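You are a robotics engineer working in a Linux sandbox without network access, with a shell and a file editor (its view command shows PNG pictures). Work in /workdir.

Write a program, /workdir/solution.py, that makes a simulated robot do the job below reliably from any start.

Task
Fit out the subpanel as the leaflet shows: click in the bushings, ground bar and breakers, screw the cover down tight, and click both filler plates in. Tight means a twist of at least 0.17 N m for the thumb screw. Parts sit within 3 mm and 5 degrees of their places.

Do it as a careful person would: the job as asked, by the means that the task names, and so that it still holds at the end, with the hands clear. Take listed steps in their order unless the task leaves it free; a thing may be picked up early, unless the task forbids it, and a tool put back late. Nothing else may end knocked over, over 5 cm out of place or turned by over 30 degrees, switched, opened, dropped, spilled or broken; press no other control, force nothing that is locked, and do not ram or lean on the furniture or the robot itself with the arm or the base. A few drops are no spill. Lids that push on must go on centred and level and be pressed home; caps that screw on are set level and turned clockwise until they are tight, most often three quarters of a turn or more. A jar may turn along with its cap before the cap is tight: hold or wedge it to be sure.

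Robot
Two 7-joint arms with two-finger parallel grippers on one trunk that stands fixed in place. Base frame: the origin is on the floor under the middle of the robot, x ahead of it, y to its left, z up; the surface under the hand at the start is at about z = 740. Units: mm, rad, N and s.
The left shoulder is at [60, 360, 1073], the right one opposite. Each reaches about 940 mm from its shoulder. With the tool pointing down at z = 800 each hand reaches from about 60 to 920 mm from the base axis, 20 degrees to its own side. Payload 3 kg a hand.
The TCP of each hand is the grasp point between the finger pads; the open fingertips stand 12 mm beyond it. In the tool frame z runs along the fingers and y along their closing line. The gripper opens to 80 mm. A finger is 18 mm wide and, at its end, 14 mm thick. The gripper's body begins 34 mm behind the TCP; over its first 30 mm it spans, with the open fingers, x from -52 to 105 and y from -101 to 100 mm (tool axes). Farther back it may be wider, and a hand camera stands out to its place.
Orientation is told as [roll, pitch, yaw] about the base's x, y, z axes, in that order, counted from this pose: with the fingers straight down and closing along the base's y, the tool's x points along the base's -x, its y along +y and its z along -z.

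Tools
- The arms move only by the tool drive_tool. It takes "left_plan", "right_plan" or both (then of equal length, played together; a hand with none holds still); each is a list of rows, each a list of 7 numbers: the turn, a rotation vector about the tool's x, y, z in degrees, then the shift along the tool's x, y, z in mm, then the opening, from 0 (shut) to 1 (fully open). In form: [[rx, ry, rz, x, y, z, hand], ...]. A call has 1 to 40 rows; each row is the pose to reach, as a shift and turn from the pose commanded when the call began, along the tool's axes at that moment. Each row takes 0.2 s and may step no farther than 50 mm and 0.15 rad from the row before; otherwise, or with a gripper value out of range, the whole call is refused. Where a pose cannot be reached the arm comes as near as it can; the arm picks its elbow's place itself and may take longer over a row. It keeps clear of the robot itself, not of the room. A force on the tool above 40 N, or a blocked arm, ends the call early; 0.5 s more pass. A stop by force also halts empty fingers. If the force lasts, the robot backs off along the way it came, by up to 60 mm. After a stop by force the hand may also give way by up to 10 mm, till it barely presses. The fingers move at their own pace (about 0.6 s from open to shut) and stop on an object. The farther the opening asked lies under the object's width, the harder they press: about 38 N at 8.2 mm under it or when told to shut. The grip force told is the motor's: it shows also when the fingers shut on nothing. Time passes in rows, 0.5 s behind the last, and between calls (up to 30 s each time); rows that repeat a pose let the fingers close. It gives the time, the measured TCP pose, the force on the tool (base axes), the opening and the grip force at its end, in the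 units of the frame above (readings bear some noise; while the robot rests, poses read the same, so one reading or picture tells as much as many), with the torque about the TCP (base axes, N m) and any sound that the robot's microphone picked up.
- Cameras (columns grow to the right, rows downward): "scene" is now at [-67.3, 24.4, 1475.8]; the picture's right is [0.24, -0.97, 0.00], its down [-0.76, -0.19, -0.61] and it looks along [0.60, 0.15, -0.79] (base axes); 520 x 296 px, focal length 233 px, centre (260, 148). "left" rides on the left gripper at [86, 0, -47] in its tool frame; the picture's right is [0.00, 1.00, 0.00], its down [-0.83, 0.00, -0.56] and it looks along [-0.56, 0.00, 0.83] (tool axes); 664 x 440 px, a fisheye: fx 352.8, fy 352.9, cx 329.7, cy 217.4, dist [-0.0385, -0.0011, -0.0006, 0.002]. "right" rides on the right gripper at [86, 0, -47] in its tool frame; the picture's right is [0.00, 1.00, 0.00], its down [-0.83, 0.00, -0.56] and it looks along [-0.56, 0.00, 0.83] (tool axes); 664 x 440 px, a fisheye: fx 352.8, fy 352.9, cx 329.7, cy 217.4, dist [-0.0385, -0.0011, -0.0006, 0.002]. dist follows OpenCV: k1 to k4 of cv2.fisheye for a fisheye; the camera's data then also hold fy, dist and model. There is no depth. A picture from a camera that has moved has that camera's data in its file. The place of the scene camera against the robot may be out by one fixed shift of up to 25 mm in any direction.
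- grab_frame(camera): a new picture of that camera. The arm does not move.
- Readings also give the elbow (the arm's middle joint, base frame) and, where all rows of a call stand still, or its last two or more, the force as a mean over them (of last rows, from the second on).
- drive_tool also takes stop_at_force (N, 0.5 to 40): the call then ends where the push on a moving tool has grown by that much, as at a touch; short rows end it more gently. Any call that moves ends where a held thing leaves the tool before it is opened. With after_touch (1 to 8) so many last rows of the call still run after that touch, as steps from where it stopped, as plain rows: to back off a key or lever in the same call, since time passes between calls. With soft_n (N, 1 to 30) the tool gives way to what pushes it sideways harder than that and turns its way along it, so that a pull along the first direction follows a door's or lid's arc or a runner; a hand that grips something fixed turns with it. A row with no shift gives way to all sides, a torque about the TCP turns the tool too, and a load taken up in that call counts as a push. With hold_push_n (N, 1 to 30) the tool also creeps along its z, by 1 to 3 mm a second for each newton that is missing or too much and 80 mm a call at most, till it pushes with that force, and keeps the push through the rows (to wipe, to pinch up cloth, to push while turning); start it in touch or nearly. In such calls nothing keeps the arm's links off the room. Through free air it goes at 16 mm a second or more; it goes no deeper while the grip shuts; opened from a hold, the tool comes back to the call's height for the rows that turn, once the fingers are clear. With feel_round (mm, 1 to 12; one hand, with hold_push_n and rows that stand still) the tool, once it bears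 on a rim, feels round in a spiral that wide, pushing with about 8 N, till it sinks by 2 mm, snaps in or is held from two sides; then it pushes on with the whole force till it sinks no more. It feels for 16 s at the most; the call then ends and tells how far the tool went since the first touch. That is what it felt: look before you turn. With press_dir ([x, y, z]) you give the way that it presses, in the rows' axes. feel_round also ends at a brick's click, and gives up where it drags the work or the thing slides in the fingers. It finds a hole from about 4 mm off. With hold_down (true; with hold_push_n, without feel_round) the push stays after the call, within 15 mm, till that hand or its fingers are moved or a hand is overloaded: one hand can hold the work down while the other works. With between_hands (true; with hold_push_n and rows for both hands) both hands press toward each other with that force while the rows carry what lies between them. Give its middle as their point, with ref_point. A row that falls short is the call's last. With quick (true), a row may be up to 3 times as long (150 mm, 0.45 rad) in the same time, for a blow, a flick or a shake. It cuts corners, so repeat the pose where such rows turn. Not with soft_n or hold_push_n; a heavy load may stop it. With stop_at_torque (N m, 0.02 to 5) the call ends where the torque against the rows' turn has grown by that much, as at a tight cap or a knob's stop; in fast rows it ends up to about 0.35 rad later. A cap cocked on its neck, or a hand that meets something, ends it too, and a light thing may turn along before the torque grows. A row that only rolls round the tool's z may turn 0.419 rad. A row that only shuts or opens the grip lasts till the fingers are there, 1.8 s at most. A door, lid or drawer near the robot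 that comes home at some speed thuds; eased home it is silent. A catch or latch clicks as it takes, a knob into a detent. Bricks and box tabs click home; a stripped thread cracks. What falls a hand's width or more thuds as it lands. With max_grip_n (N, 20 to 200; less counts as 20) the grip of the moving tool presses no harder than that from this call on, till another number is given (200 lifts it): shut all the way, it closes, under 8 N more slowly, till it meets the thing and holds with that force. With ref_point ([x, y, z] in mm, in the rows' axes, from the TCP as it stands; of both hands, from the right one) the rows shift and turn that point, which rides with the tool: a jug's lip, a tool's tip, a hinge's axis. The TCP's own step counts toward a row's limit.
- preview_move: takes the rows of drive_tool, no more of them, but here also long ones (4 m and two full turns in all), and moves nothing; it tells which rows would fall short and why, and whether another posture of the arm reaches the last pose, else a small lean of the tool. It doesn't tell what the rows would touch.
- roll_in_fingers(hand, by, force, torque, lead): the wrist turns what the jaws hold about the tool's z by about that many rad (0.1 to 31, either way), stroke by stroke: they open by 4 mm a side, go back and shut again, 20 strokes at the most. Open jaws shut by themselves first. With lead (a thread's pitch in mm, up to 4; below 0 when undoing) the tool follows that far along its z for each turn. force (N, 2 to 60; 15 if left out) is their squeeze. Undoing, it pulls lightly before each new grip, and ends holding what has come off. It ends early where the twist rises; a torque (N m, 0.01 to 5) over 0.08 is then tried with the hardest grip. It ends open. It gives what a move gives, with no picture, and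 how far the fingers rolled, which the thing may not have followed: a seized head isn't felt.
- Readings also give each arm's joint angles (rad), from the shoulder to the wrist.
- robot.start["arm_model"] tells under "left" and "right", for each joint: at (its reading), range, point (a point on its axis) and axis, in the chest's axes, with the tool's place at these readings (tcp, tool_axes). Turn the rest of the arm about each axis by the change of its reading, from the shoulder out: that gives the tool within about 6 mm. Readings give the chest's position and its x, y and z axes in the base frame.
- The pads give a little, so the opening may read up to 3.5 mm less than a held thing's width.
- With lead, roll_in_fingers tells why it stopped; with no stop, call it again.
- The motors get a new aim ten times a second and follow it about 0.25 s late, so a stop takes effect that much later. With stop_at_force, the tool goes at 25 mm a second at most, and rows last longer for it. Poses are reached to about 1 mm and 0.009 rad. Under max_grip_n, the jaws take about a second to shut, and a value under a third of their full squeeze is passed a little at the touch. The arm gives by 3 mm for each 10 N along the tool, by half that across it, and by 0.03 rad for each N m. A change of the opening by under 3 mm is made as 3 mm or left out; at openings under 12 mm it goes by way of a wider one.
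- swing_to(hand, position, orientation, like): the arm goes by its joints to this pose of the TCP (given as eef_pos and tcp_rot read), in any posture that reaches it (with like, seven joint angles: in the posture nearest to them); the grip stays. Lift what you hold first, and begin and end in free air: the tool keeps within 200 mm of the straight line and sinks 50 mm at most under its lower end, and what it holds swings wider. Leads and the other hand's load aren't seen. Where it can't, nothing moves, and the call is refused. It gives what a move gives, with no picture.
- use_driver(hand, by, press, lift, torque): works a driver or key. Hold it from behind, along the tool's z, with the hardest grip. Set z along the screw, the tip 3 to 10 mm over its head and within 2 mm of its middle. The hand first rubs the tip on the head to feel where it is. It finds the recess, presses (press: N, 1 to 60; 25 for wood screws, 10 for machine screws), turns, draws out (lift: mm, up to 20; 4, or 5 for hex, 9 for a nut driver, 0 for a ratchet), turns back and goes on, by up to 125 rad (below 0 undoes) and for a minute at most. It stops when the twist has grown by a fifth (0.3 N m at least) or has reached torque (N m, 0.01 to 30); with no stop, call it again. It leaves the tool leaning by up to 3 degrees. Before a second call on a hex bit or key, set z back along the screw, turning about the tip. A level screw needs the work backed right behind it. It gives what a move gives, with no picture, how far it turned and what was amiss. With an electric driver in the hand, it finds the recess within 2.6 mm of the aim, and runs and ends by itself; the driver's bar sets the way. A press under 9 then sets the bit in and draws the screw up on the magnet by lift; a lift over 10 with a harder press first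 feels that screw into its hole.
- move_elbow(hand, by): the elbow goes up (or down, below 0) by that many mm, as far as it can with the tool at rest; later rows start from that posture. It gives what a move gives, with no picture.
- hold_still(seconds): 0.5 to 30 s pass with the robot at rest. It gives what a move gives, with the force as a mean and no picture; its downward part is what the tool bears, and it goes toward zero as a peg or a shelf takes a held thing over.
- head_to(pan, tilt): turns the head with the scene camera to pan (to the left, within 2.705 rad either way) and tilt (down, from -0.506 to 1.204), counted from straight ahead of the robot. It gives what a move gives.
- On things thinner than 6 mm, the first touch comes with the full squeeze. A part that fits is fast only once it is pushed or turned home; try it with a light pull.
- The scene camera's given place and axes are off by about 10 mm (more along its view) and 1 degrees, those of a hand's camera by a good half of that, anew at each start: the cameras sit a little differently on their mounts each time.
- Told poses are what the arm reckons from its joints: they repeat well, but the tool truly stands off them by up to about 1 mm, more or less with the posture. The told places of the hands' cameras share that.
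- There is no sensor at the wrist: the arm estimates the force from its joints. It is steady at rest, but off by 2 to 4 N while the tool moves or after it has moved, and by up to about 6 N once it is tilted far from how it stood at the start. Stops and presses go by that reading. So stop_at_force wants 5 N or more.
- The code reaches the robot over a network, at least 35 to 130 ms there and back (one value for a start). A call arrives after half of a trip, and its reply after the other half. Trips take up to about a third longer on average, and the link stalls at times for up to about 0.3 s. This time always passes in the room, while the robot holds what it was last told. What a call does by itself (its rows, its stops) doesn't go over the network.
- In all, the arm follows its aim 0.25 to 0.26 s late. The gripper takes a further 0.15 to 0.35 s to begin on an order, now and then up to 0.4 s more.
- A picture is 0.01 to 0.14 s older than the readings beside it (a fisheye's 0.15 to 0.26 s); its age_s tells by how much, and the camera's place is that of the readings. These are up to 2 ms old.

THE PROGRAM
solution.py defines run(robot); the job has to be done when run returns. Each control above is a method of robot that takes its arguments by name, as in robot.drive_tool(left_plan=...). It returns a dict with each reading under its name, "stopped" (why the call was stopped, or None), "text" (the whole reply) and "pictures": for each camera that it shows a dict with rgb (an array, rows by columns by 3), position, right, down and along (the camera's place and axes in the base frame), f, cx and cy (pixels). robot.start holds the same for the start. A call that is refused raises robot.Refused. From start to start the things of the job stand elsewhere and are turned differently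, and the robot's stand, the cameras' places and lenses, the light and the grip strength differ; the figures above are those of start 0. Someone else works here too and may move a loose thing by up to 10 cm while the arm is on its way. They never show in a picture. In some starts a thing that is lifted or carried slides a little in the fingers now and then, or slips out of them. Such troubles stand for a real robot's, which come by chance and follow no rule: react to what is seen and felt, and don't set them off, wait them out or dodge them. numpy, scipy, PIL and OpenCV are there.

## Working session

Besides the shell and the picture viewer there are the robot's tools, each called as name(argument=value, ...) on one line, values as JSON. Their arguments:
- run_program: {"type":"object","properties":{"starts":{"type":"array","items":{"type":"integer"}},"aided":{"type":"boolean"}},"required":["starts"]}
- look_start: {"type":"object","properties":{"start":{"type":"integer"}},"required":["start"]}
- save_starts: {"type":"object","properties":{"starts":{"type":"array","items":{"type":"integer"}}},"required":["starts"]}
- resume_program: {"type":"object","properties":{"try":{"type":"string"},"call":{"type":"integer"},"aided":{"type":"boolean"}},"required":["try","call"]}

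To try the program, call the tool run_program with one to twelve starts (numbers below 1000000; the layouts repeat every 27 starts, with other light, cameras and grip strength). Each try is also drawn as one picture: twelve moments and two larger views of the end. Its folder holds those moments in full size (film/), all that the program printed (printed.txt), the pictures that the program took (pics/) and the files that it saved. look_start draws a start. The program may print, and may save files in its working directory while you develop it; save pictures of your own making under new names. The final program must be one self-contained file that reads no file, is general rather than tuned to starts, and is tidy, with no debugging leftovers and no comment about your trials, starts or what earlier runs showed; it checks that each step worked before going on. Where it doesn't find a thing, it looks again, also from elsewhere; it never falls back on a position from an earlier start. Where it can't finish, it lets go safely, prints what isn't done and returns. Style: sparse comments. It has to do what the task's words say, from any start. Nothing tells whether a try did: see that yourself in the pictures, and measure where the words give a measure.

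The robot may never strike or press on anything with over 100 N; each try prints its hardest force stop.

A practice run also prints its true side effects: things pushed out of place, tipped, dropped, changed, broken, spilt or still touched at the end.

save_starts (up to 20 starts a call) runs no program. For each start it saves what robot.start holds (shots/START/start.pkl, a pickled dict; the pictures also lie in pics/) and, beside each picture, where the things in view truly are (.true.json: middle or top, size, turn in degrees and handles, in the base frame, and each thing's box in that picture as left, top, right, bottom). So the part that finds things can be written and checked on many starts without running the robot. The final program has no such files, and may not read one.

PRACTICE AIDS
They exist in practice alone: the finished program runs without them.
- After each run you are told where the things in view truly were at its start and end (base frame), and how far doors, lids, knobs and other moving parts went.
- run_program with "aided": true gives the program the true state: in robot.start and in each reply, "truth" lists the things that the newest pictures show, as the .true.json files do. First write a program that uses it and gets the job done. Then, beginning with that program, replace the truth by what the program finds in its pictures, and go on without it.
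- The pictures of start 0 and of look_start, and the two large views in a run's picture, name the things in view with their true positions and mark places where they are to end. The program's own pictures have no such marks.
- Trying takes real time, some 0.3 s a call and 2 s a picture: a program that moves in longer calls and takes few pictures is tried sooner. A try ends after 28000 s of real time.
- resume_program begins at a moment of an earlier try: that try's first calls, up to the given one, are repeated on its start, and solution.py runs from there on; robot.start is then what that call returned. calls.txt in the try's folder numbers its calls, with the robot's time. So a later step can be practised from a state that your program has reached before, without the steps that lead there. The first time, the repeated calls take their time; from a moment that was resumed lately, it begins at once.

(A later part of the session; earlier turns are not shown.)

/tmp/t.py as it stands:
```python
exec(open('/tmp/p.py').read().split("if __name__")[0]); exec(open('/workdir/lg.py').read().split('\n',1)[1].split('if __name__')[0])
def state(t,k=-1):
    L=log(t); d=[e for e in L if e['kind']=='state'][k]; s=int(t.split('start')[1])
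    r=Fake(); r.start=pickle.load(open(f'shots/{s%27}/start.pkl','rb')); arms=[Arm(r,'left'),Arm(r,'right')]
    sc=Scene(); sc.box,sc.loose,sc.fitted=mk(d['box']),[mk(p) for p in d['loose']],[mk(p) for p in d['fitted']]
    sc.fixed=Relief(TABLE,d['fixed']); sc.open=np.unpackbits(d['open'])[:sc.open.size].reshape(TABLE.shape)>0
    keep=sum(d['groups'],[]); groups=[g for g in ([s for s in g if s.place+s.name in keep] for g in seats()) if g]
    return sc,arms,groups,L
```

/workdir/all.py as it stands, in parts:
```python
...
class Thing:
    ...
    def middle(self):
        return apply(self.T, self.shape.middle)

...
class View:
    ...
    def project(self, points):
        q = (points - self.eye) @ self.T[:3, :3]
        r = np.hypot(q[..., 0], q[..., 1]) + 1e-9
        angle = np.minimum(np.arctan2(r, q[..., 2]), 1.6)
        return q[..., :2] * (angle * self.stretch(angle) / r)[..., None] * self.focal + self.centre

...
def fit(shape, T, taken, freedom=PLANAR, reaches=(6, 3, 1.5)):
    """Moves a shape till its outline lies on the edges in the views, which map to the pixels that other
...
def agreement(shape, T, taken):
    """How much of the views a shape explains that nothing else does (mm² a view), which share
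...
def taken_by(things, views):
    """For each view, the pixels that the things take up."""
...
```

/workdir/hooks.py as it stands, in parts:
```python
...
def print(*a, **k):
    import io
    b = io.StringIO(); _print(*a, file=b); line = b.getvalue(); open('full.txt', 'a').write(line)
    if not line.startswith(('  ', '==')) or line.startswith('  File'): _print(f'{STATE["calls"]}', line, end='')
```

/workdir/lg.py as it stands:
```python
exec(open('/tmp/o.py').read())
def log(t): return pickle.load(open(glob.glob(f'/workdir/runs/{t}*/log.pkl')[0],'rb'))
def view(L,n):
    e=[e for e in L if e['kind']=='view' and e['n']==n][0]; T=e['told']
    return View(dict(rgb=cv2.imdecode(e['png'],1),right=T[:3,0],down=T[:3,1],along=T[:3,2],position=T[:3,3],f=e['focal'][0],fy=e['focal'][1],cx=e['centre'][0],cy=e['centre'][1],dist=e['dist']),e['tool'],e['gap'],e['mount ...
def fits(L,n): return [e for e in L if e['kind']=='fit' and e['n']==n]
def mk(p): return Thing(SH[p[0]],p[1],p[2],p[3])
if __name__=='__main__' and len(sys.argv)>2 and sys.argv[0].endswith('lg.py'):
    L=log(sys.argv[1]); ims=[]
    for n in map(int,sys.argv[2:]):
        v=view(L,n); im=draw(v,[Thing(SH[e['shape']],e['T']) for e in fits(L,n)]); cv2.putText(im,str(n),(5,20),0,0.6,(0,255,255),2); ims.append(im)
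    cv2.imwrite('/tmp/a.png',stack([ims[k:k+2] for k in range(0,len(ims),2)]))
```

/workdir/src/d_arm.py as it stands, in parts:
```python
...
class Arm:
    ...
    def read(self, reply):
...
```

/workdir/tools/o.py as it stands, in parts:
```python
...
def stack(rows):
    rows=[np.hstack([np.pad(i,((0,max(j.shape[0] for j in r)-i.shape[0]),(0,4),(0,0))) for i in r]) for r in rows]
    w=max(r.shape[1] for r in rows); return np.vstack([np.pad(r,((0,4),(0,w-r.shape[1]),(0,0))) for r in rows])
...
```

run_program(starts=[83,90,93,100])

```text
start 83: the program ran to its end; ended at 316 s after 195 calls; force stops 0; side effects: none; picture: runs/028_start83/film.png
truly, at the start (base frame, mm): panel cover middle [556.0, 416.0, 759.0], turned -170.0 degrees; cable bushing middle [806.0, -492.0, 751.0], turned -42.0 degrees; cable bushing middle [799.0, -413.0, 751.0], turned -86.0 degrees; cable bushing middle [742.0, -480.0, 751.0], turned -91.0 degrees; ground bar middle [749.0, 173.0, 745.0], turned -56.0 degrees; fifty amp breaker middle [589.0, -450.0, 759.0], turned 114.0 degrees; thirty amp breaker middle [582.0, -254.0, 759.0], turned 28.0 degrees; twenty amp breaker middle [761.0, -232.0, 749.0], turned -171.0 degrees; ground fault breaker middle [754.0, -41.0, 749.0], turned -143.0 degrees; fifteen amp breaker middle [718.0, -386.0, 749.0], turned 13.0 degrees; twenty amp breaker middle [711.0, -272.0, 749.0], turned 63.0 degrees; ground fault breaker middle [393.0, -117.0, 749.0], turned -56.0 degrees; fifteen amp breaker middle [364.0, -353.0, 749.0], turned -9.0 degrees; thumb screw middle [736.0, -324.0, 755.0], turned 149.0 degrees; thumb screw middle [878.0, -392.0, 755.0], turned -170.0 degrees; thumb screw middle [633.0, -342.0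, 755.0], turned -130.0 degrees
truly, at the end (base frame, mm): panel cover middle [556.0, 416.0, 759.0], turned -170.0 degrees; cable bushing middle [661.0, 120.0, 756.0], turned -152.0 degrees; cable bushing middle [864.0, -310.0, 751.0], turned -44.0 degrees; cable bushing middle [661.0, -60.0, 756.0], turned -37.0 degrees; cable bushing middle [682.0, -472.0, 751.0], turned -90.0 degrees; ground bar middle [749.0, 173.0, 745.0], turned -56.0 degrees; fifty amp breaker middle [589.0, -450.0, 759.0], turned 114.0 degrees; thirty amp breaker middle [582.0, -254.0, 759.0], turned 28.0 degrees; twenty amp breaker middle [761.0, -232.0, 749.0], turned -171.0 degrees; ground fault breaker middle [754.0, -41.0, 749.0], turned -143.0 degrees; fifteen amp breaker middle [718.0, -386.0, 749.0], turned 13.0 degrees; twenty amp breaker middle [711.0, -272.0, 749.0], turned 63.0 degrees; ground fault breaker middle [393.0, -117.0, 749.0], turned -56.0 degrees; fifteen amp breaker middle [364.0, -353.0, 749.0], turned -9.0 degrees; thumb screw middle [736.0, -324.0, 755.0], turned 149.0 degrees; thumb screw middle [878.0, -392.0, 755.0], turned -170.0 degrees
171 the right hand did not get hold of the bushing
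Traceback (most recent call last):
  File "solution.py", line 2383, in run
    try: main(job)
         ~~~~^^^^^
  File "solution.py", line 2380, in main
    def main(job): job.run()
                   ~~~~~~~^^
  File "solution.py", line 2270, in run
    if not self.step():
           ~~~~~~~~~^^
  File "solution.py", line 2263, in step
    self.advance(group)
    ~~~~~~~~~~~~^^^^^^^
  File "solution.py", line 2361, in advance
    _advance(self, group)
    ~~~~~~~~^^^^^^^^^^^^^
  File "solution.py", line 2199, in advance
    choice = choose(self.scene, self.arms, group, banned, margin)
  File "solution.py", line 1765, in choose
    direct = [(pick, p.thing) for p in planners for pick in [p.direct(p.thing.T, seats)] if pick]
                                                             ~~~~~~~~^^^^^^^^^^^^^^^^^^
  File "solution.py", line 1472, in direct
    for pick in self.picks(T, fitting=True):
                ~~~~~~~~~~^^^^^^^^^^^^^^^^^
  File "solution.py", line 1441, in picks
    postures, strain = self.reach(arm, poses[chosen])
                       ~~~~~~~~~~^^^^^^^^^^^^^^^^^^^^
  File "solution.py", line 1334, in reach
    ok &= [side != arm.side or np.any(np.array(apart(T, U)) > (25, 0.3)) for U in poses]
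TypeError: ufunc 'bitwise_and' not supported for the input types, and the inputs could not be safely coerced to any supported types according to the casting rule ''safe''
188 END call 188 t 315.7 wall 348

start 90: the program ran to its end; ended at 766 s after 464 calls; force stops 0; side effects: none; picture: runs/028_start90/film.png
truly, at the start (base frame, mm): panel cover middle [484.0, 366.0, 759.0], turned -22.0 degrees; cable bushing middle [741.0, -135.0, 751.0], turned -91.0 degrees; cable bushing middle [800.0, -201.0, 751.0], turned -107.0 degrees; cable bushing middle [471.0, -421.0, 751.0], turned 128.0 degrees; cable bushing middle [709.0, -454.0, 751.0], turned -42.0 degrees; ground bar middle [559.0, 172.0, 745.0], turned 171.0 degrees; fifty amp breaker middle [474.0, -539.0, 759.0], turned 178.0 degrees; thirty amp breaker middle [418.0, -115.0, 759.0], turned -39.0 degrees; twenty amp breaker middle [633.0, -505.0, 749.0], turned -75.0 degrees; ground fault breaker middle [733.0, -333.0, 749.0], turned -100.0 degrees; fifteen amp breaker middle [562.0, -278.0, 749.0], turned 9.0 degrees; twenty amp breaker middle [458.0, -333.0, 749.0], turned -11.0 degrees; ground fault breaker middle [424.0, -226.0, 749.0], turned -102.0 degrees; fifteen amp breaker middle [586.0, -404.0, 749.0], turned -24.0 degrees; thumb screw middle [817.0, -49.0, 755.0], turned -69.0 degrees; thumb screw middle [716.0, -204.0, 755.0], turned 128.0 degrees
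truly, at the end (base frame, mm): panel cover middle [484.0, 366.0, 759.0], turned -22.0 degrees; cable bushing middle [661.0, -50.0, 756.0], turned -87.0 degrees; cable bushing middle [661.0, 10.0, 756.0], turned 165.0 degrees; cable bushing middle [661.0, 70.0, 756.0], turned -114.0 degrees; cable bushing middle [661.0, -110.0, 756.0], turned -37.0 degrees; ground bar middle [515.0, -20.0, 759.0], turned 90.0 degrees; fifty amp breaker middle [475.0, -479.0, 759.0], turned 172.0 degrees; thirty amp breaker middle [418.0, -115.0, 759.0], turned -39.0 degrees; twenty amp breaker middle [633.0, -505.0, 749.0], turned -75.0 degrees; ground fault breaker middle [733.0, -333.0, 749.0], turned -100.0 degrees; fifteen amp breaker middle [562.0, -278.0, 749.0], turned 9.0 degrees; twenty amp breaker middle [458.0, -333.0, 749.0], turned -11.0 degrees; ground fault breaker middle [424.0, -226.0, 749.0], turned -102.0 degrees; fifteen amp breaker middle [586.0, -404.0, 749.0], turned -24.0 degrees; thumb screw middle [817.0, -49.0, 755.0], turned -69.0 degrees; thumb screw middle [774.0, 34.0, 755.0], turned -72.0 degrees
173 the bushing slipped out of the right hand
202 the bushing slipped out of the right hand
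440 the right hand met something on its way to the orange double breaker
Traceback (most recent call last):
  File "solution.py", line 2383, in run
    try: main(job)
         ~~~~^^^^^
  File "solution.py", line 2380, in main
    def main(job): job.run()
                   ~~~~~~~^^
  File "solution.py", line 2270, in run
    if not self.step():
           ~~~~~~~~~^^
  File "solution.py", line 2263, in step
    self.advance(group)
    ~~~~~~~~~~~~^^^^^^^
  File "solution.py", line 2361, in advance
    _advance(self, group)
    ~~~~~~~~^^^^^^^^^^^^^
  File "solution.py", line 2199, in advance
    choice = choose(self.scene, self.arms, group, banned, margin)
  File "solution.py", line 1765, in choose
    direct = [(pick, p.thing) for p in planners for pick in [p.direct(p.thing.T, seats)] if pick]
                                                             ~~~~~~~~^^^^^^^^^^^^^^^^^^
  File "solution.py", line 1472, in direct
    for pick in self.picks(T, fitting=True):
                ~~~~~~~~~~^^^^^^^^^^^^^^^^^
  File "solution.py", line 1441, in picks
    postures, strain = self.reach(arm, poses[chosen])
                       ~~~~~~~~~~^^^^^^^^^^^^^^^^^^^^
  File "solution.py", line 1334, in reach
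    ok &= [side != arm.side or np.any(np.array(apart(T, U)) > (25, 0.3)) for U in poses]
TypeError: ufunc 'bitwise_and' not supported for the input types, and the inputs could not be safely coerced to any supported types according to the casting rule ''safe''
457 END call 457 t 765.4 wall 717

start 93: the program ran to its end; ended at 504 s after 306 calls; force stops 0; side effects: none; picture: runs/028_start93/film.png
truly, at the start (base frame, mm): panel cover middle [761.0, 423.0, 759.0], turned -176.0 degrees; cable bushing middle [521.0, -270.0, 751.0], turned -57.0 degrees; cable bushing middle [813.0, -90.0, 751.0], turned 102.0 degrees; cable bushing middle [525.0, -188.0, 751.0], turned -161.0 degrees; cable bushing middle [682.0, -263.0, 751.0], turned 161.0 degrees; ground bar middle [716.0, 8.0, 745.0], turned 109.0 degrees; fifty amp breaker middle [681.0, -342.0, 759.0], turned -89.0 degrees; thirty amp breaker middle [423.0, -61.0, 759.0], turned -3.0 degrees; twenty amp breaker middle [646.0, -480.0, 749.0], turned -36.0 degrees; ground fault breaker middle [909.0, -189.0, 749.0], turned 90.0 degrees; fifteen amp breaker middle [539.0, -426.0, 749.0], turned 104.0 degrees; twenty amp breaker middle [768.0, -493.0, 749.0], turned -22.0 degrees; ground fault breaker middle [419.0, -343.0, 749.0], turned -173.0 degrees; fifteen amp breaker middle [718.0, -137.0, 749.0], turned -145.0 degrees; thumb screw middle [449.0, -199.0, 755.0], turned 172.0 degrees; thumb screw middle [878.0, -255.0, 755.0], turned -30.0 degrees
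truly, at the end (base frame, mm): panel cover middle [761.0, 423.0, 759.0], turned -176.0 degrees; cable bushing middle [661.0, 60.0, 756.0], turned -178.0 degrees; cable bushing middle [661.0, 0.0, 756.0], turned 107.0 degrees; cable bushing middle [661.0, -60.0, 756.0], turned 113.0 degrees; cable bushing middle [661.0, 120.0, 756.0], turned 148.0 degrees; ground bar middle [716.0, 8.0, 745.0], turned 109.0 degrees; fifty amp breaker middle [681.0, -342.0, 759.0], turned -89.0 degrees; thirty amp breaker middle [423.0, -61.0, 759.0], turned -3.0 degrees; twenty amp breaker middle [646.0, -480.0, 749.0], turned -36.0 degrees; ground fault breaker middle [909.0, -189.0, 749.0], turned 90.0 degrees; fifteen amp breaker middle [539.0, -426.0, 749.0], turned 104.0 degrees; twenty amp breaker middle [768.0, -493.0, 749.0], turned -22.0 degrees; ground fault breaker middle [419.0, -343.0, 749.0], turned -173.0 degrees; fifteen amp breaker middle [718.0, -137.0, 749.0], turned -145.0 degrees; thumb screw middle [449.0, -199.0, 755.0], turned 172.0 degrees; thumb screw middle [878.0, -255.0, 755.0], turned -30.0 degrees
127 the bushing slipped out of the right hand
279 the left hand met something on its way to the ground bar
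Traceback (most recent call last):
  File "solution.py", line 2383, in run
    try: main(job)
         ~~~~^^^^^
  File "solution.py", line 2380, in main
    def main(job): job.run()
                   ~~~~~~~^^
  File "solution.py", line 2270, in run
    if not self.step():
           ~~~~~~~~~^^
  File "solution.py", line 2263, in step
    self.advance(group)
    ~~~~~~~~~~~~^^^^^^^
  File "solution.py", line 2361, in advance
    _advance(self, group)
    ~~~~~~~~^^^^^^^^^^^^^
  File "solution.py", line 2199, in advance
    choice = choose(self.scene, self.arms, group, banned, margin)
  File "solution.py", line 1765, in choose
    direct = [(pick, p.thing) for p in planners for pick in [p.direct(p.thing.T, seats)] if pick]
                                                             ~~~~~~~~^^^^^^^^^^^^^^^^^^
  File "solution.py", line 1472, in direct
    for pick in self.picks(T, fitting=True):
                ~~~~~~~~~~^^^^^^^^^^^^^^^^^
  File "solution.py", line 1441, in picks
    postures, strain = self.reach(arm, poses[chosen])
                       ~~~~~~~~~~^^^^^^^^^^^^^^^^^^^^
  File "solution.py", line 1334, in reach
    ok &= [side != arm.side or np.any(np.array(apart(T, U)) > (25, 0.3)) for U in poses]
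TypeError: ufunc 'bitwise_and' not supported for the input types, and the inputs could not be safely coerced to any supported types according to the casting rule ''safe''
299 END call 299 t 504.2 wall 518

start 100: the program ran to its end; ended at 925 s after 571 calls; force stops 0; side effects: none; picture: runs/028_start100/film.png
truly, at the start (base frame, mm): panel cover middle [565.0, 431.0, 759.0], turned 138.0 degrees; cable bushing middle [502.0, -221.0, 751.0], turned 55.0 degrees; cable bushing middle [820.0, -293.0, 751.0], turned 79.0 degrees; cable bushing middle [933.0, -247.0, 751.0], turned 172.0 degrees; cable bushing middle [713.0, -431.0, 751.0], turned -130.0 degrees; ground bar middle [793.0, 236.0, 748.0], turned -80.0 degrees; fifty amp breaker middle [607.0, -356.0, 759.0], turned 36.0 degrees; thirty amp breaker middle [433.0, -130.0, 759.0], turned 170.0 degrees; twenty amp breaker middle [587.0, -510.0, 749.0], turned 13.0 degrees; ground fault breaker middle [668.0, -203.0, 749.0], turned -71.0 degrees; fifteen amp breaker middle [726.0, -503.0, 749.0], turned 110.0 degrees; twenty amp breaker middle [490.0, -336.0, 749.0], turned -170.0 degrees; ground fault breaker middle [778.0, -168.0, 749.0], turned 114.0 degrees; fifteen amp breaker middle [711.0, -267.0, 749.0], turned 109.0 degrees; thumb screw middle [906.0, -342.0, 755.0], turned -11.0 degrees; thumb screw middle [615.0, -143.0, 755.0], turned 23.0 degrees
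truly, at the end (base frame, mm): panel cover middle [565.0, 431.0, 759.0], turned 138.0 degrees; cable bushing middle [502.0, -221.0, 751.0], turned 55.0 degrees; cable bushing middle [820.0, -293.0, 751.0], turned 79.0 degrees; cable bushing middle [933.0, -247.0, 751.0], turned 172.0 degrees; cable bushing middle [711.0, -60.0, 756.0], turned 69.0 degrees; ground bar middle [793.0, 236.0, 748.0], turned -80.0 degrees; fifty amp breaker middle [607.0, -356.0, 759.0], turned 36.0 degrees; thirty amp breaker middle [433.0, -130.0, 759.0], turned 170.0 degrees; twenty amp breaker middle [587.0, -510.0, 749.0], turned 13.0 degrees; ground fault breaker middle [668.0, -203.0, 749.0], turned -71.0 degrees; fifteen amp breaker middle [726.0, -503.0, 749.0], turned 110.0 degrees; twenty amp breaker middle [490.0, -336.0, 749.0], turned -170.0 degrees; ground fault breaker middle [778.0, -168.0, 749.0], turned 114.0 degrees; fifteen amp breaker middle [711.0, -267.0, 749.0], turned 109.0 degrees; thumb screw middle [906.0, -342.0, 755.0], turned -11.0 degrees; thumb screw middle [615.0, -143.0, 755.0], turned 23.0 degrees
547 the bushing is not where it was
Traceback (most recent call last):
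  File "solution.py", line 2383, in run
    try: main(job)
         ~~~~^^^^^
  File "solution.py", line 2380, in main
    def main(job): job.run()
                   ~~~~~~~^^
  File "solution.py", line 2270, in run
    if not self.step():
           ~~~~~~~~~^^
  File "solution.py", line 2263, in step
    self.advance(group)
    ~~~~~~~~~~~~^^^^^^^
  File "solution.py", line 2361, in advance
    _advance(self, group)
    ~~~~~~~~^^^^^^^^^^^^^
  File "solution.py", line 2199, in advance
    choice = choose(self.scene, self.arms, group, banned, margin)
  File "solution.py", line 1765, in choose
    direct = [(pick, p.thing) for p in planners for pick in [p.direct(p.thing.T, seats)] if pick]
                                                             ~~~~~~~~^^^^^^^^^^^^^^^^^^
  File "solution.py", line 1472, in direct
    for pick in self.picks(T, fitting=True):
                ~~~~~~~~~~^^^^^^^^^^^^^^^^^
  File "solution.py", line 1441, in picks
    postures, strain = self.reach(arm, poses[chosen])
                       ~~~~~~~~~~^^^^^^^^^^^^^^^^^^^^
  File "solution.py", line 1334, in reach
    ok &= [side != arm.side or np.any(np.array(apart(T, U)) > (25, 0.3)) for U in poses]
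TypeError: ufunc 'bitwise_and' not supported for the input types, and the inputs could not be safely coerced to any supported types according to the casting rule ''safe''
564 END call 564 t 924.6 wall 853
```

```bash
cd /workdir; sed -i 's/            ok &= \[side != arm.side or np.any(np.array(apart(T, U)) > (25, 0.3)) for U in poses\]/            if side == arm.side and len(poses):\n                ok \&= (np.linalg.norm((poses - T)[:, :3, 3], axis=1) > 25) | (np.linalg.norm(rotvec(inv(T) @ poses), axis=1) > 0.3)/' src/f_plan.py; f(){ grep -v -E '^  File|^    [a-z~^]|^ *~' runs/$1/full.txt | cut -c1-150; }; f 028_start83 | tail -22; echo; f 028_start90 | sed -n '1,3p;30,200p' | grep -v -E "touch|press True|snap"; echo;  f 028_start93 | tail -22
```

```text
   [106|31] pick 1.0 [0.2 0.2 0. ] [0.  0.  0.2]
  install  right [661. -61. 775.] tilt 0 w 27.4 hole 4
   [121|31] feel 0.6 [-0.5  0.5  0.6] [0. 0. 0.]
   [129|31] touch 0.8 [89.8 71.8 40.3]
      [130] drive_tool heard: snap 
   [130|31] press True [89.8 71.9 39.3]
== call 133 t=230 wall=275 bushing
  pick bushing right [ 805. -492.  770.] tilt 0 w 27.4 
   [137|32] pick 0.97 [0.5 0.2 0. ] [0.  0.  0.2]
  install  right [661. 119. 775.] tilt 0 w 27.4 hole 1
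   [151|32] feel 0.3 [-0.5 -0.3  0.3] [0. 0. 0.]
   [159|32] touch 0.7 [-90.9  71.8  40.2]
      [160] drive_tool heard: snap 
   [160|32] press True [-90.8  71.9  39.2]
== call 163 t=282 wall=319 bushing
  pick bushing right [ 742. -481.  770.] tilt 0 w 27.4 
   [167|33] pick 1.0 [0.5 0.2 0. ] [0.  0.  0.4]
   [170|33] miss 0.0 [ 0.2  0.4 -0.5] [-0.3  0.1 -0. ]
the right hand did not get hold of the bushing
   [188|38] look [] [ 741.7 -480.6  751.5] [0. 0. 0.]
== call 188 t=316 wall=348 bushing
END call 188 t 315.7 wall 348

   refused swing_to it found no way there; nothing moved right [303.  167.  892.8] [ 1.4  0.5 -0.1  1.9 -0.5  1.2 -0.8]
   refused swing_to it found no way there; nothing moved right [303.  167.  892.8] [ 1.4  0.5 -0.1  1.9 -0.5  1.2 -0.8]
   refused swing_to it found no way there; nothing moved right [303.  167.  892.8] [ 1.4  0.5 -0.1  1.9 -0.5  1.2 -0.8]
   [167|33] pick 0.92 [0.1 0.5 0. ] [ 0.  0. -1.]
  install  right [661.  10. 774.] tilt 0 w 27.4 hole 2
      [173] swing_to heard: thud [ 471.3 -420.2  894.3]
      [173] swing_to stopped (right hand): the held thing left the tool [ 471.3 -420.2  894.3]
the bushing slipped out of the right hand
   [191|38] look [] [ 471.2 -420.2  894.3] [0. 0. 0.]
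== call 191 t=316 wall=346 bushing
  pick bushing right [ 800. -201.  770.] tilt 0 w 27.4 
   [195|39] pick 0.58 [0.  0.4 0. ] [ 0.   0.  -0.6]
  install  right [661.  10. 774.] tilt 0 w 27.4 hole 2
      [202] swing_to heard: thud [ 805.6 -150.2  926.6]
      [202] swing_to stopped (right hand): the held thing left the tool [ 805.6 -150.2  926.6]
the bushing slipped out of the right hand
   [219|44] look [] [ 805.5 -150.1  926.5] [0. 0. 0.]
== call 219 t=357 wall=383 bushing
  pick bushing right [ 807. -149.  770.] tilt 0 w 27.4 
   [223|45] pick 0.78 [0.3 0.2 0. ] [ 0.  0. -1.]
  install  right [660.  10. 774.] tilt 0 w 27.4 hole 2
   [238|45] feel 0.7 [0.1 0.5 0.7] [0. 0. 0.]
== call 250 t=408 wall=430 bushing
  pick bushing right [ 479. -396.  758.] tilt 45 w 27.4 
   [254|46] pick 0.93 [ 0.2  0.  -0.6] [ 0.  -0.2 -0. ]
  pass_over  left [509.  88. 974.] tilt 67 w 27.4 
  put_down  left [370.  10. 764.] tilt 0 w 27.4 
   [283|46] down 2.4 [ 0.3 -0.7 -2.4] [-0.1 -0.1  0.3]
== call 286 t=466 wall=485 bushing
  pick bushing right [370.  10. 770.] tilt 0 w 27.4 
   [293|47] pick 0.92 [-0.6 -0.7  0. ] [ 0.  -0.  -0.5]
  install  right [662.  70. 774.] tilt 0 w 27.4 hole 1
   [309|47] feel 1.6 [-0.4  0.3  1.6] [0. 0. 0.]
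== call 321 t=523 wall=531 ground bar
  push ground bar left [665. 161. 773.] tilt 29 w 0.0 (np.int64(80), array([-93.2,  23.1,   0. ]))
   [328|48] pick 0.82 [ 1.  -0.   0.8] [0.  0.9 0. ]
   [331|48] pushed None [ 2.7 -0.7 -1.7] [-0.4  0.4 -0.8]
   [351|53] look [] [466.  197.3 745. ] [0. 0. 0.]
== call 351 t=585 wall=587 ground bar
  pick ground bar right [442. 179. 755.] tilt 0 w 16 
   [358|54] pick 0.57 [-0.7  0.   1.3] [0.  0.1 0. ]
  pass_over  left [512.  24. 976.] tilt 45 w 10 
  put_down  left [370.  10. 756.] tilt 0 w 10 
   [386|54] down 3.92 [-0.1  0.3 -3.9] [ 0.1 -0.5 -0.3]
== call 389 t=652 wall=640 ground bar
  pick ground bar right [340.  40. 760.] tilt 0 w 10 
   [396|55] pick 0.95 [0.2 0.4 0. ] [0.  0.  0.4]
  install  right [518. -19. 770.] tilt 12 w 10 its clips
   [411|55] feel 4.83 [-0.3  0.1  4.8] [0. 0. 0.]
== call 432 t=725 wall=686 orange double breaker
  pick orange double breaker right [ 451. -531.  768.] tilt 30 w 42.0 
   [437|56] pick 0.79 [ 0.  -0.2  0.2] [0. 0. 0.]
   [440|56] met [-1.7 -0.1  3.4] [-12.2  -0.3 -21.8] [-0.2 -0.   0. ]
the right hand met something on its way to the orange double breaker
   [457|61] look [] [ 473.6 -538.7  758.5] [0. 0. 0.]
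== call 457 t=765 wall=717 orange double breaker
END call 457 t 765.4 wall 717

   [210|44] pick 0.89 [-0.1  0.4  0. ] [ 0.   0.  -0.1]
  install  right [661.  -0. 774.] tilt 0 w 27.4 hole 3
   [226|44] feel -0.2 [ 0.3  0.3 -0.2] [0. 0. 0.]
   [234|44] touch 1.0 [30.  72.  40.5]
      [235] drive_tool heard: snap 
   [235|44] press True [30.2 72.4 39.6]
== call 238 t=394 wall=429 bushing
  pick bushing right [ 525. -188.  770.] tilt 0 w 27.4 
   [242|45] pick 0.83 [ 0.8 -0.4  0. ] [0.  0.  0.9]
  install  right [661. -60. 774.] tilt 0 w 27.4 hole 4
   [258|45] feel 0.7 [0.  0.4 0.7] [0. 0. 0.]
   [266|45] touch 1.1 [89.5 71.6 40.6]
      [267] drive_tool heard: snap 
   [267|45] press True [89.3 72.6 39.3]
== call 270 t=446 wall=471 ground bar
  push ground bar left [715. 113. 767.] tilt 19 w 0.0 (np.int64(80), array([  4.4, -55.8,   0. ]))
   [277|46] pick 0.6 [0.8 0.  0.6] [ 0. -0. -0.]
   [279|46] met [-0.2  3.8  7.7] [-0.9  1.5 -3.7] [ 0.1 -0.1 -0.2]
the left hand met something on its way to the ground bar
   [299|51] look [] [717.4   8.9 745. ] [0. 0. 0.]
== call 299 t=504 wall=518 ground bar
END call 299 t 504.2 wall 518
```

```bash
cd /workdir; f(){ grep -v -E '^  File|^    [a-z~^]|^ *~' runs/$1/full.txt | cut -c1-150; }; f 028_start100 | head -60
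```

```text
   refused swing_to it found no way there; nothing moved right [303.  167.  892.8] [ 1.4  0.5 -0.1  1.9 -0.5  1.2 -0.8]
   refused swing_to it found no way there; nothing moved right [303.  167.  892.8] [ 1.4  0.5 -0.1  1.9 -0.5  1.2 -0.8]
   refused swing_to it found no way there; nothing moved right [303.  167.  892.8] [ 1.4  0.5 -0.1  1.9 -0.5  1.2 -0.8]
   refused swing_to it found no way there; nothing moved right [303.  167.  892.8] [ 1.4  0.5 -0.1  1.9 -0.5  1.2 -0.8]
      [62] drive_tool right hand out of reach, approached as far as the arm can: row 1 (row 1: the arm would meet the other arm; short by 4.0 mm and 0
   refused swing_to it found no way there; nothing moved right [303.  167.  892.8] [ 1.4  0.5 -0.1  1.9 -0.5  1.2 -0.8]
      [63] drive_tool right hand out of reach, approached as far as the arm can: row 1 (row 1: the arm would meet the other arm; short by 5.0 mm and 0
   refused swing_to it found no way there; nothing moved right [303.  167.  892.8] [ 1.4  0.5 -0.1  1.9 -0.5  1.2 -0.8]
      [64] drive_tool right hand out of reach, approached as far as the arm can: row 1 (row 1: the arm would meet the other arm; short by 5.0 mm and 0
   refused swing_to it found no way there; nothing moved right [303.  167.  892.8] [ 1.4  0.5 -0.1  1.9 -0.5  1.2 -0.8]
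      [65] drive_tool right hand out of reach, approached as far as the arm can: row 1 (row 1: the arm would meet the other arm; short by 5.0 mm and 0
   [117|35] look ['bushing'] [ 818.5 -292.6  751.5] [0. 0. 0.]
   [134|40] look ['bushing'] [218.5 446.8 746.8] [0. 0. 0.]
   [151|45] look ['bushing'] [ 820.7 -293.5  740. ] [0. 0. 0.]
   [222|67] look ['bushing'] [ 818.8 -292.8  751.5] [0. 0. 0.]
   [237|72] look ['bushing'] [ 820.6 -293.4  740. ] [0. 0. 0.]
   [308|94] look ['bushing'] [ 818.7 -293.5  751.5] [0. 0. 0.]
   [323|99] look ['bushing'] [ 820.9 -293.5  740. ] [0. 0. 0.]
== call 323 t=538 wall=550 bushing
  pick bushing right [ 713. -432.  770.] tilt 0 w 27.4 
   [327|100] pick 0.58 [ 0.8 -0.7  0. ] [ 0.   0.  -0.1]
  install  right [711. -60. 775.] tilt 0 w 27.4 hole 4
   [340|100] feel 1.0 [0.4 0.7 1. ] [0. 0. 0.]
   [348|100] touch 1.5 [89.8 71.7 41. ]
      [349] drive_tool heard: snap 
   [349|100] press True [89.7 71.6 39.7]
   [423|122] look ['bushing'] [ 819.  -293.9  751.5] [0. 0. 0.]
   [440|127] look ['bushing'] [219.3 446.8 746.8] [0. 0. 0.]
   [457|132] look ['bushing'] [ 820.6 -293.3  740. ] [0. 0. 0.]
   [528|154] look ['bushing'] [ 818.7 -293.1  751.5] [0. 0. 0.]
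   [543|159] look ['bushing'] [ 820.7 -293.3  740. ] [0. 0. 0.]
== call 543 t=894 wall=832 bushing
  pick bushing right [ 819. -294.  770.] tilt 0 w 27.4 
the bushing is not where it was
   [564|165] look ['bushing'] [ 819.  -293.7  751.5] [0. 0. 0.]
== call 564 t=925 wall=853 bushing
END call 564 t 924.6 wall 853
```

```bash
cd /workdir; export OMP_NUM_THREADS=1 OPENBLAS_NUM_THREADS=1; cat > /tmp/u.py <<'E'
exec(open('/tmp/t.py').read())
sc,arms,groups,L=state('028_start100')
t=min(sc.loose,key=lambda t:np.linalg.norm(t.middle[:2]-(820,-293))); ims=[]
for n in list(range(161,166))+[160]:
    v=view(L,n); c=v.project(t.middle).astype(int); tk=taken_by([u for u in sc.things if u is not t],[v]); print(n,fit(t.shape,t.T,tk,reaches=(3,1.5))[1],agreement(t.shape,t.T,tk))
    w=np.s_[max(0,c[1]-45):c[1]+45,max(0,c[0]-45):c[0]+45]; cl=np.dstack([v.looks['pale'],v.looks['table'],v.looks['toggle']]).astype(np.uint8)*255
    ims.append([cv2.resize(a[w],None,fx=3,fy=3,interpolation=0) for a in (v.rgb[...,::-1],cl)])
cv2.imwrite('/tmp/a.png',stack([[a for a,b in ims],[b for a,b in ims]]))
E
python /tmp/u.py
```

```text
161 0.5277777777777778 (np.float64(457.32667799133014), np.float64(0.9538461518727609), np.float64(0.003846153838196617))
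162 0.5 (np.float64(478.538641986385), np.float64(0.9847328224011059), np.float64(0.0))
163 0.3333333333333333 (np.float64(464.9092503326606), np.float64(0.9628205108318353), np.float64(0.0012820512794032427))
164 0.5833333333333334 (np.float64(438.95757253524556), np.float64(0.9336734674669219), np.float64(0.015306122417490523))
165 0.3333333333333333 (np.float64(354.56974291853163), np.float64(0.8787096755870546), np.float64(0.06967741920954618))
160 0.34210526315789475 (np.float64(469.9389624759734), np.float64(0.9817651328869632), np.float64(0.0))
```

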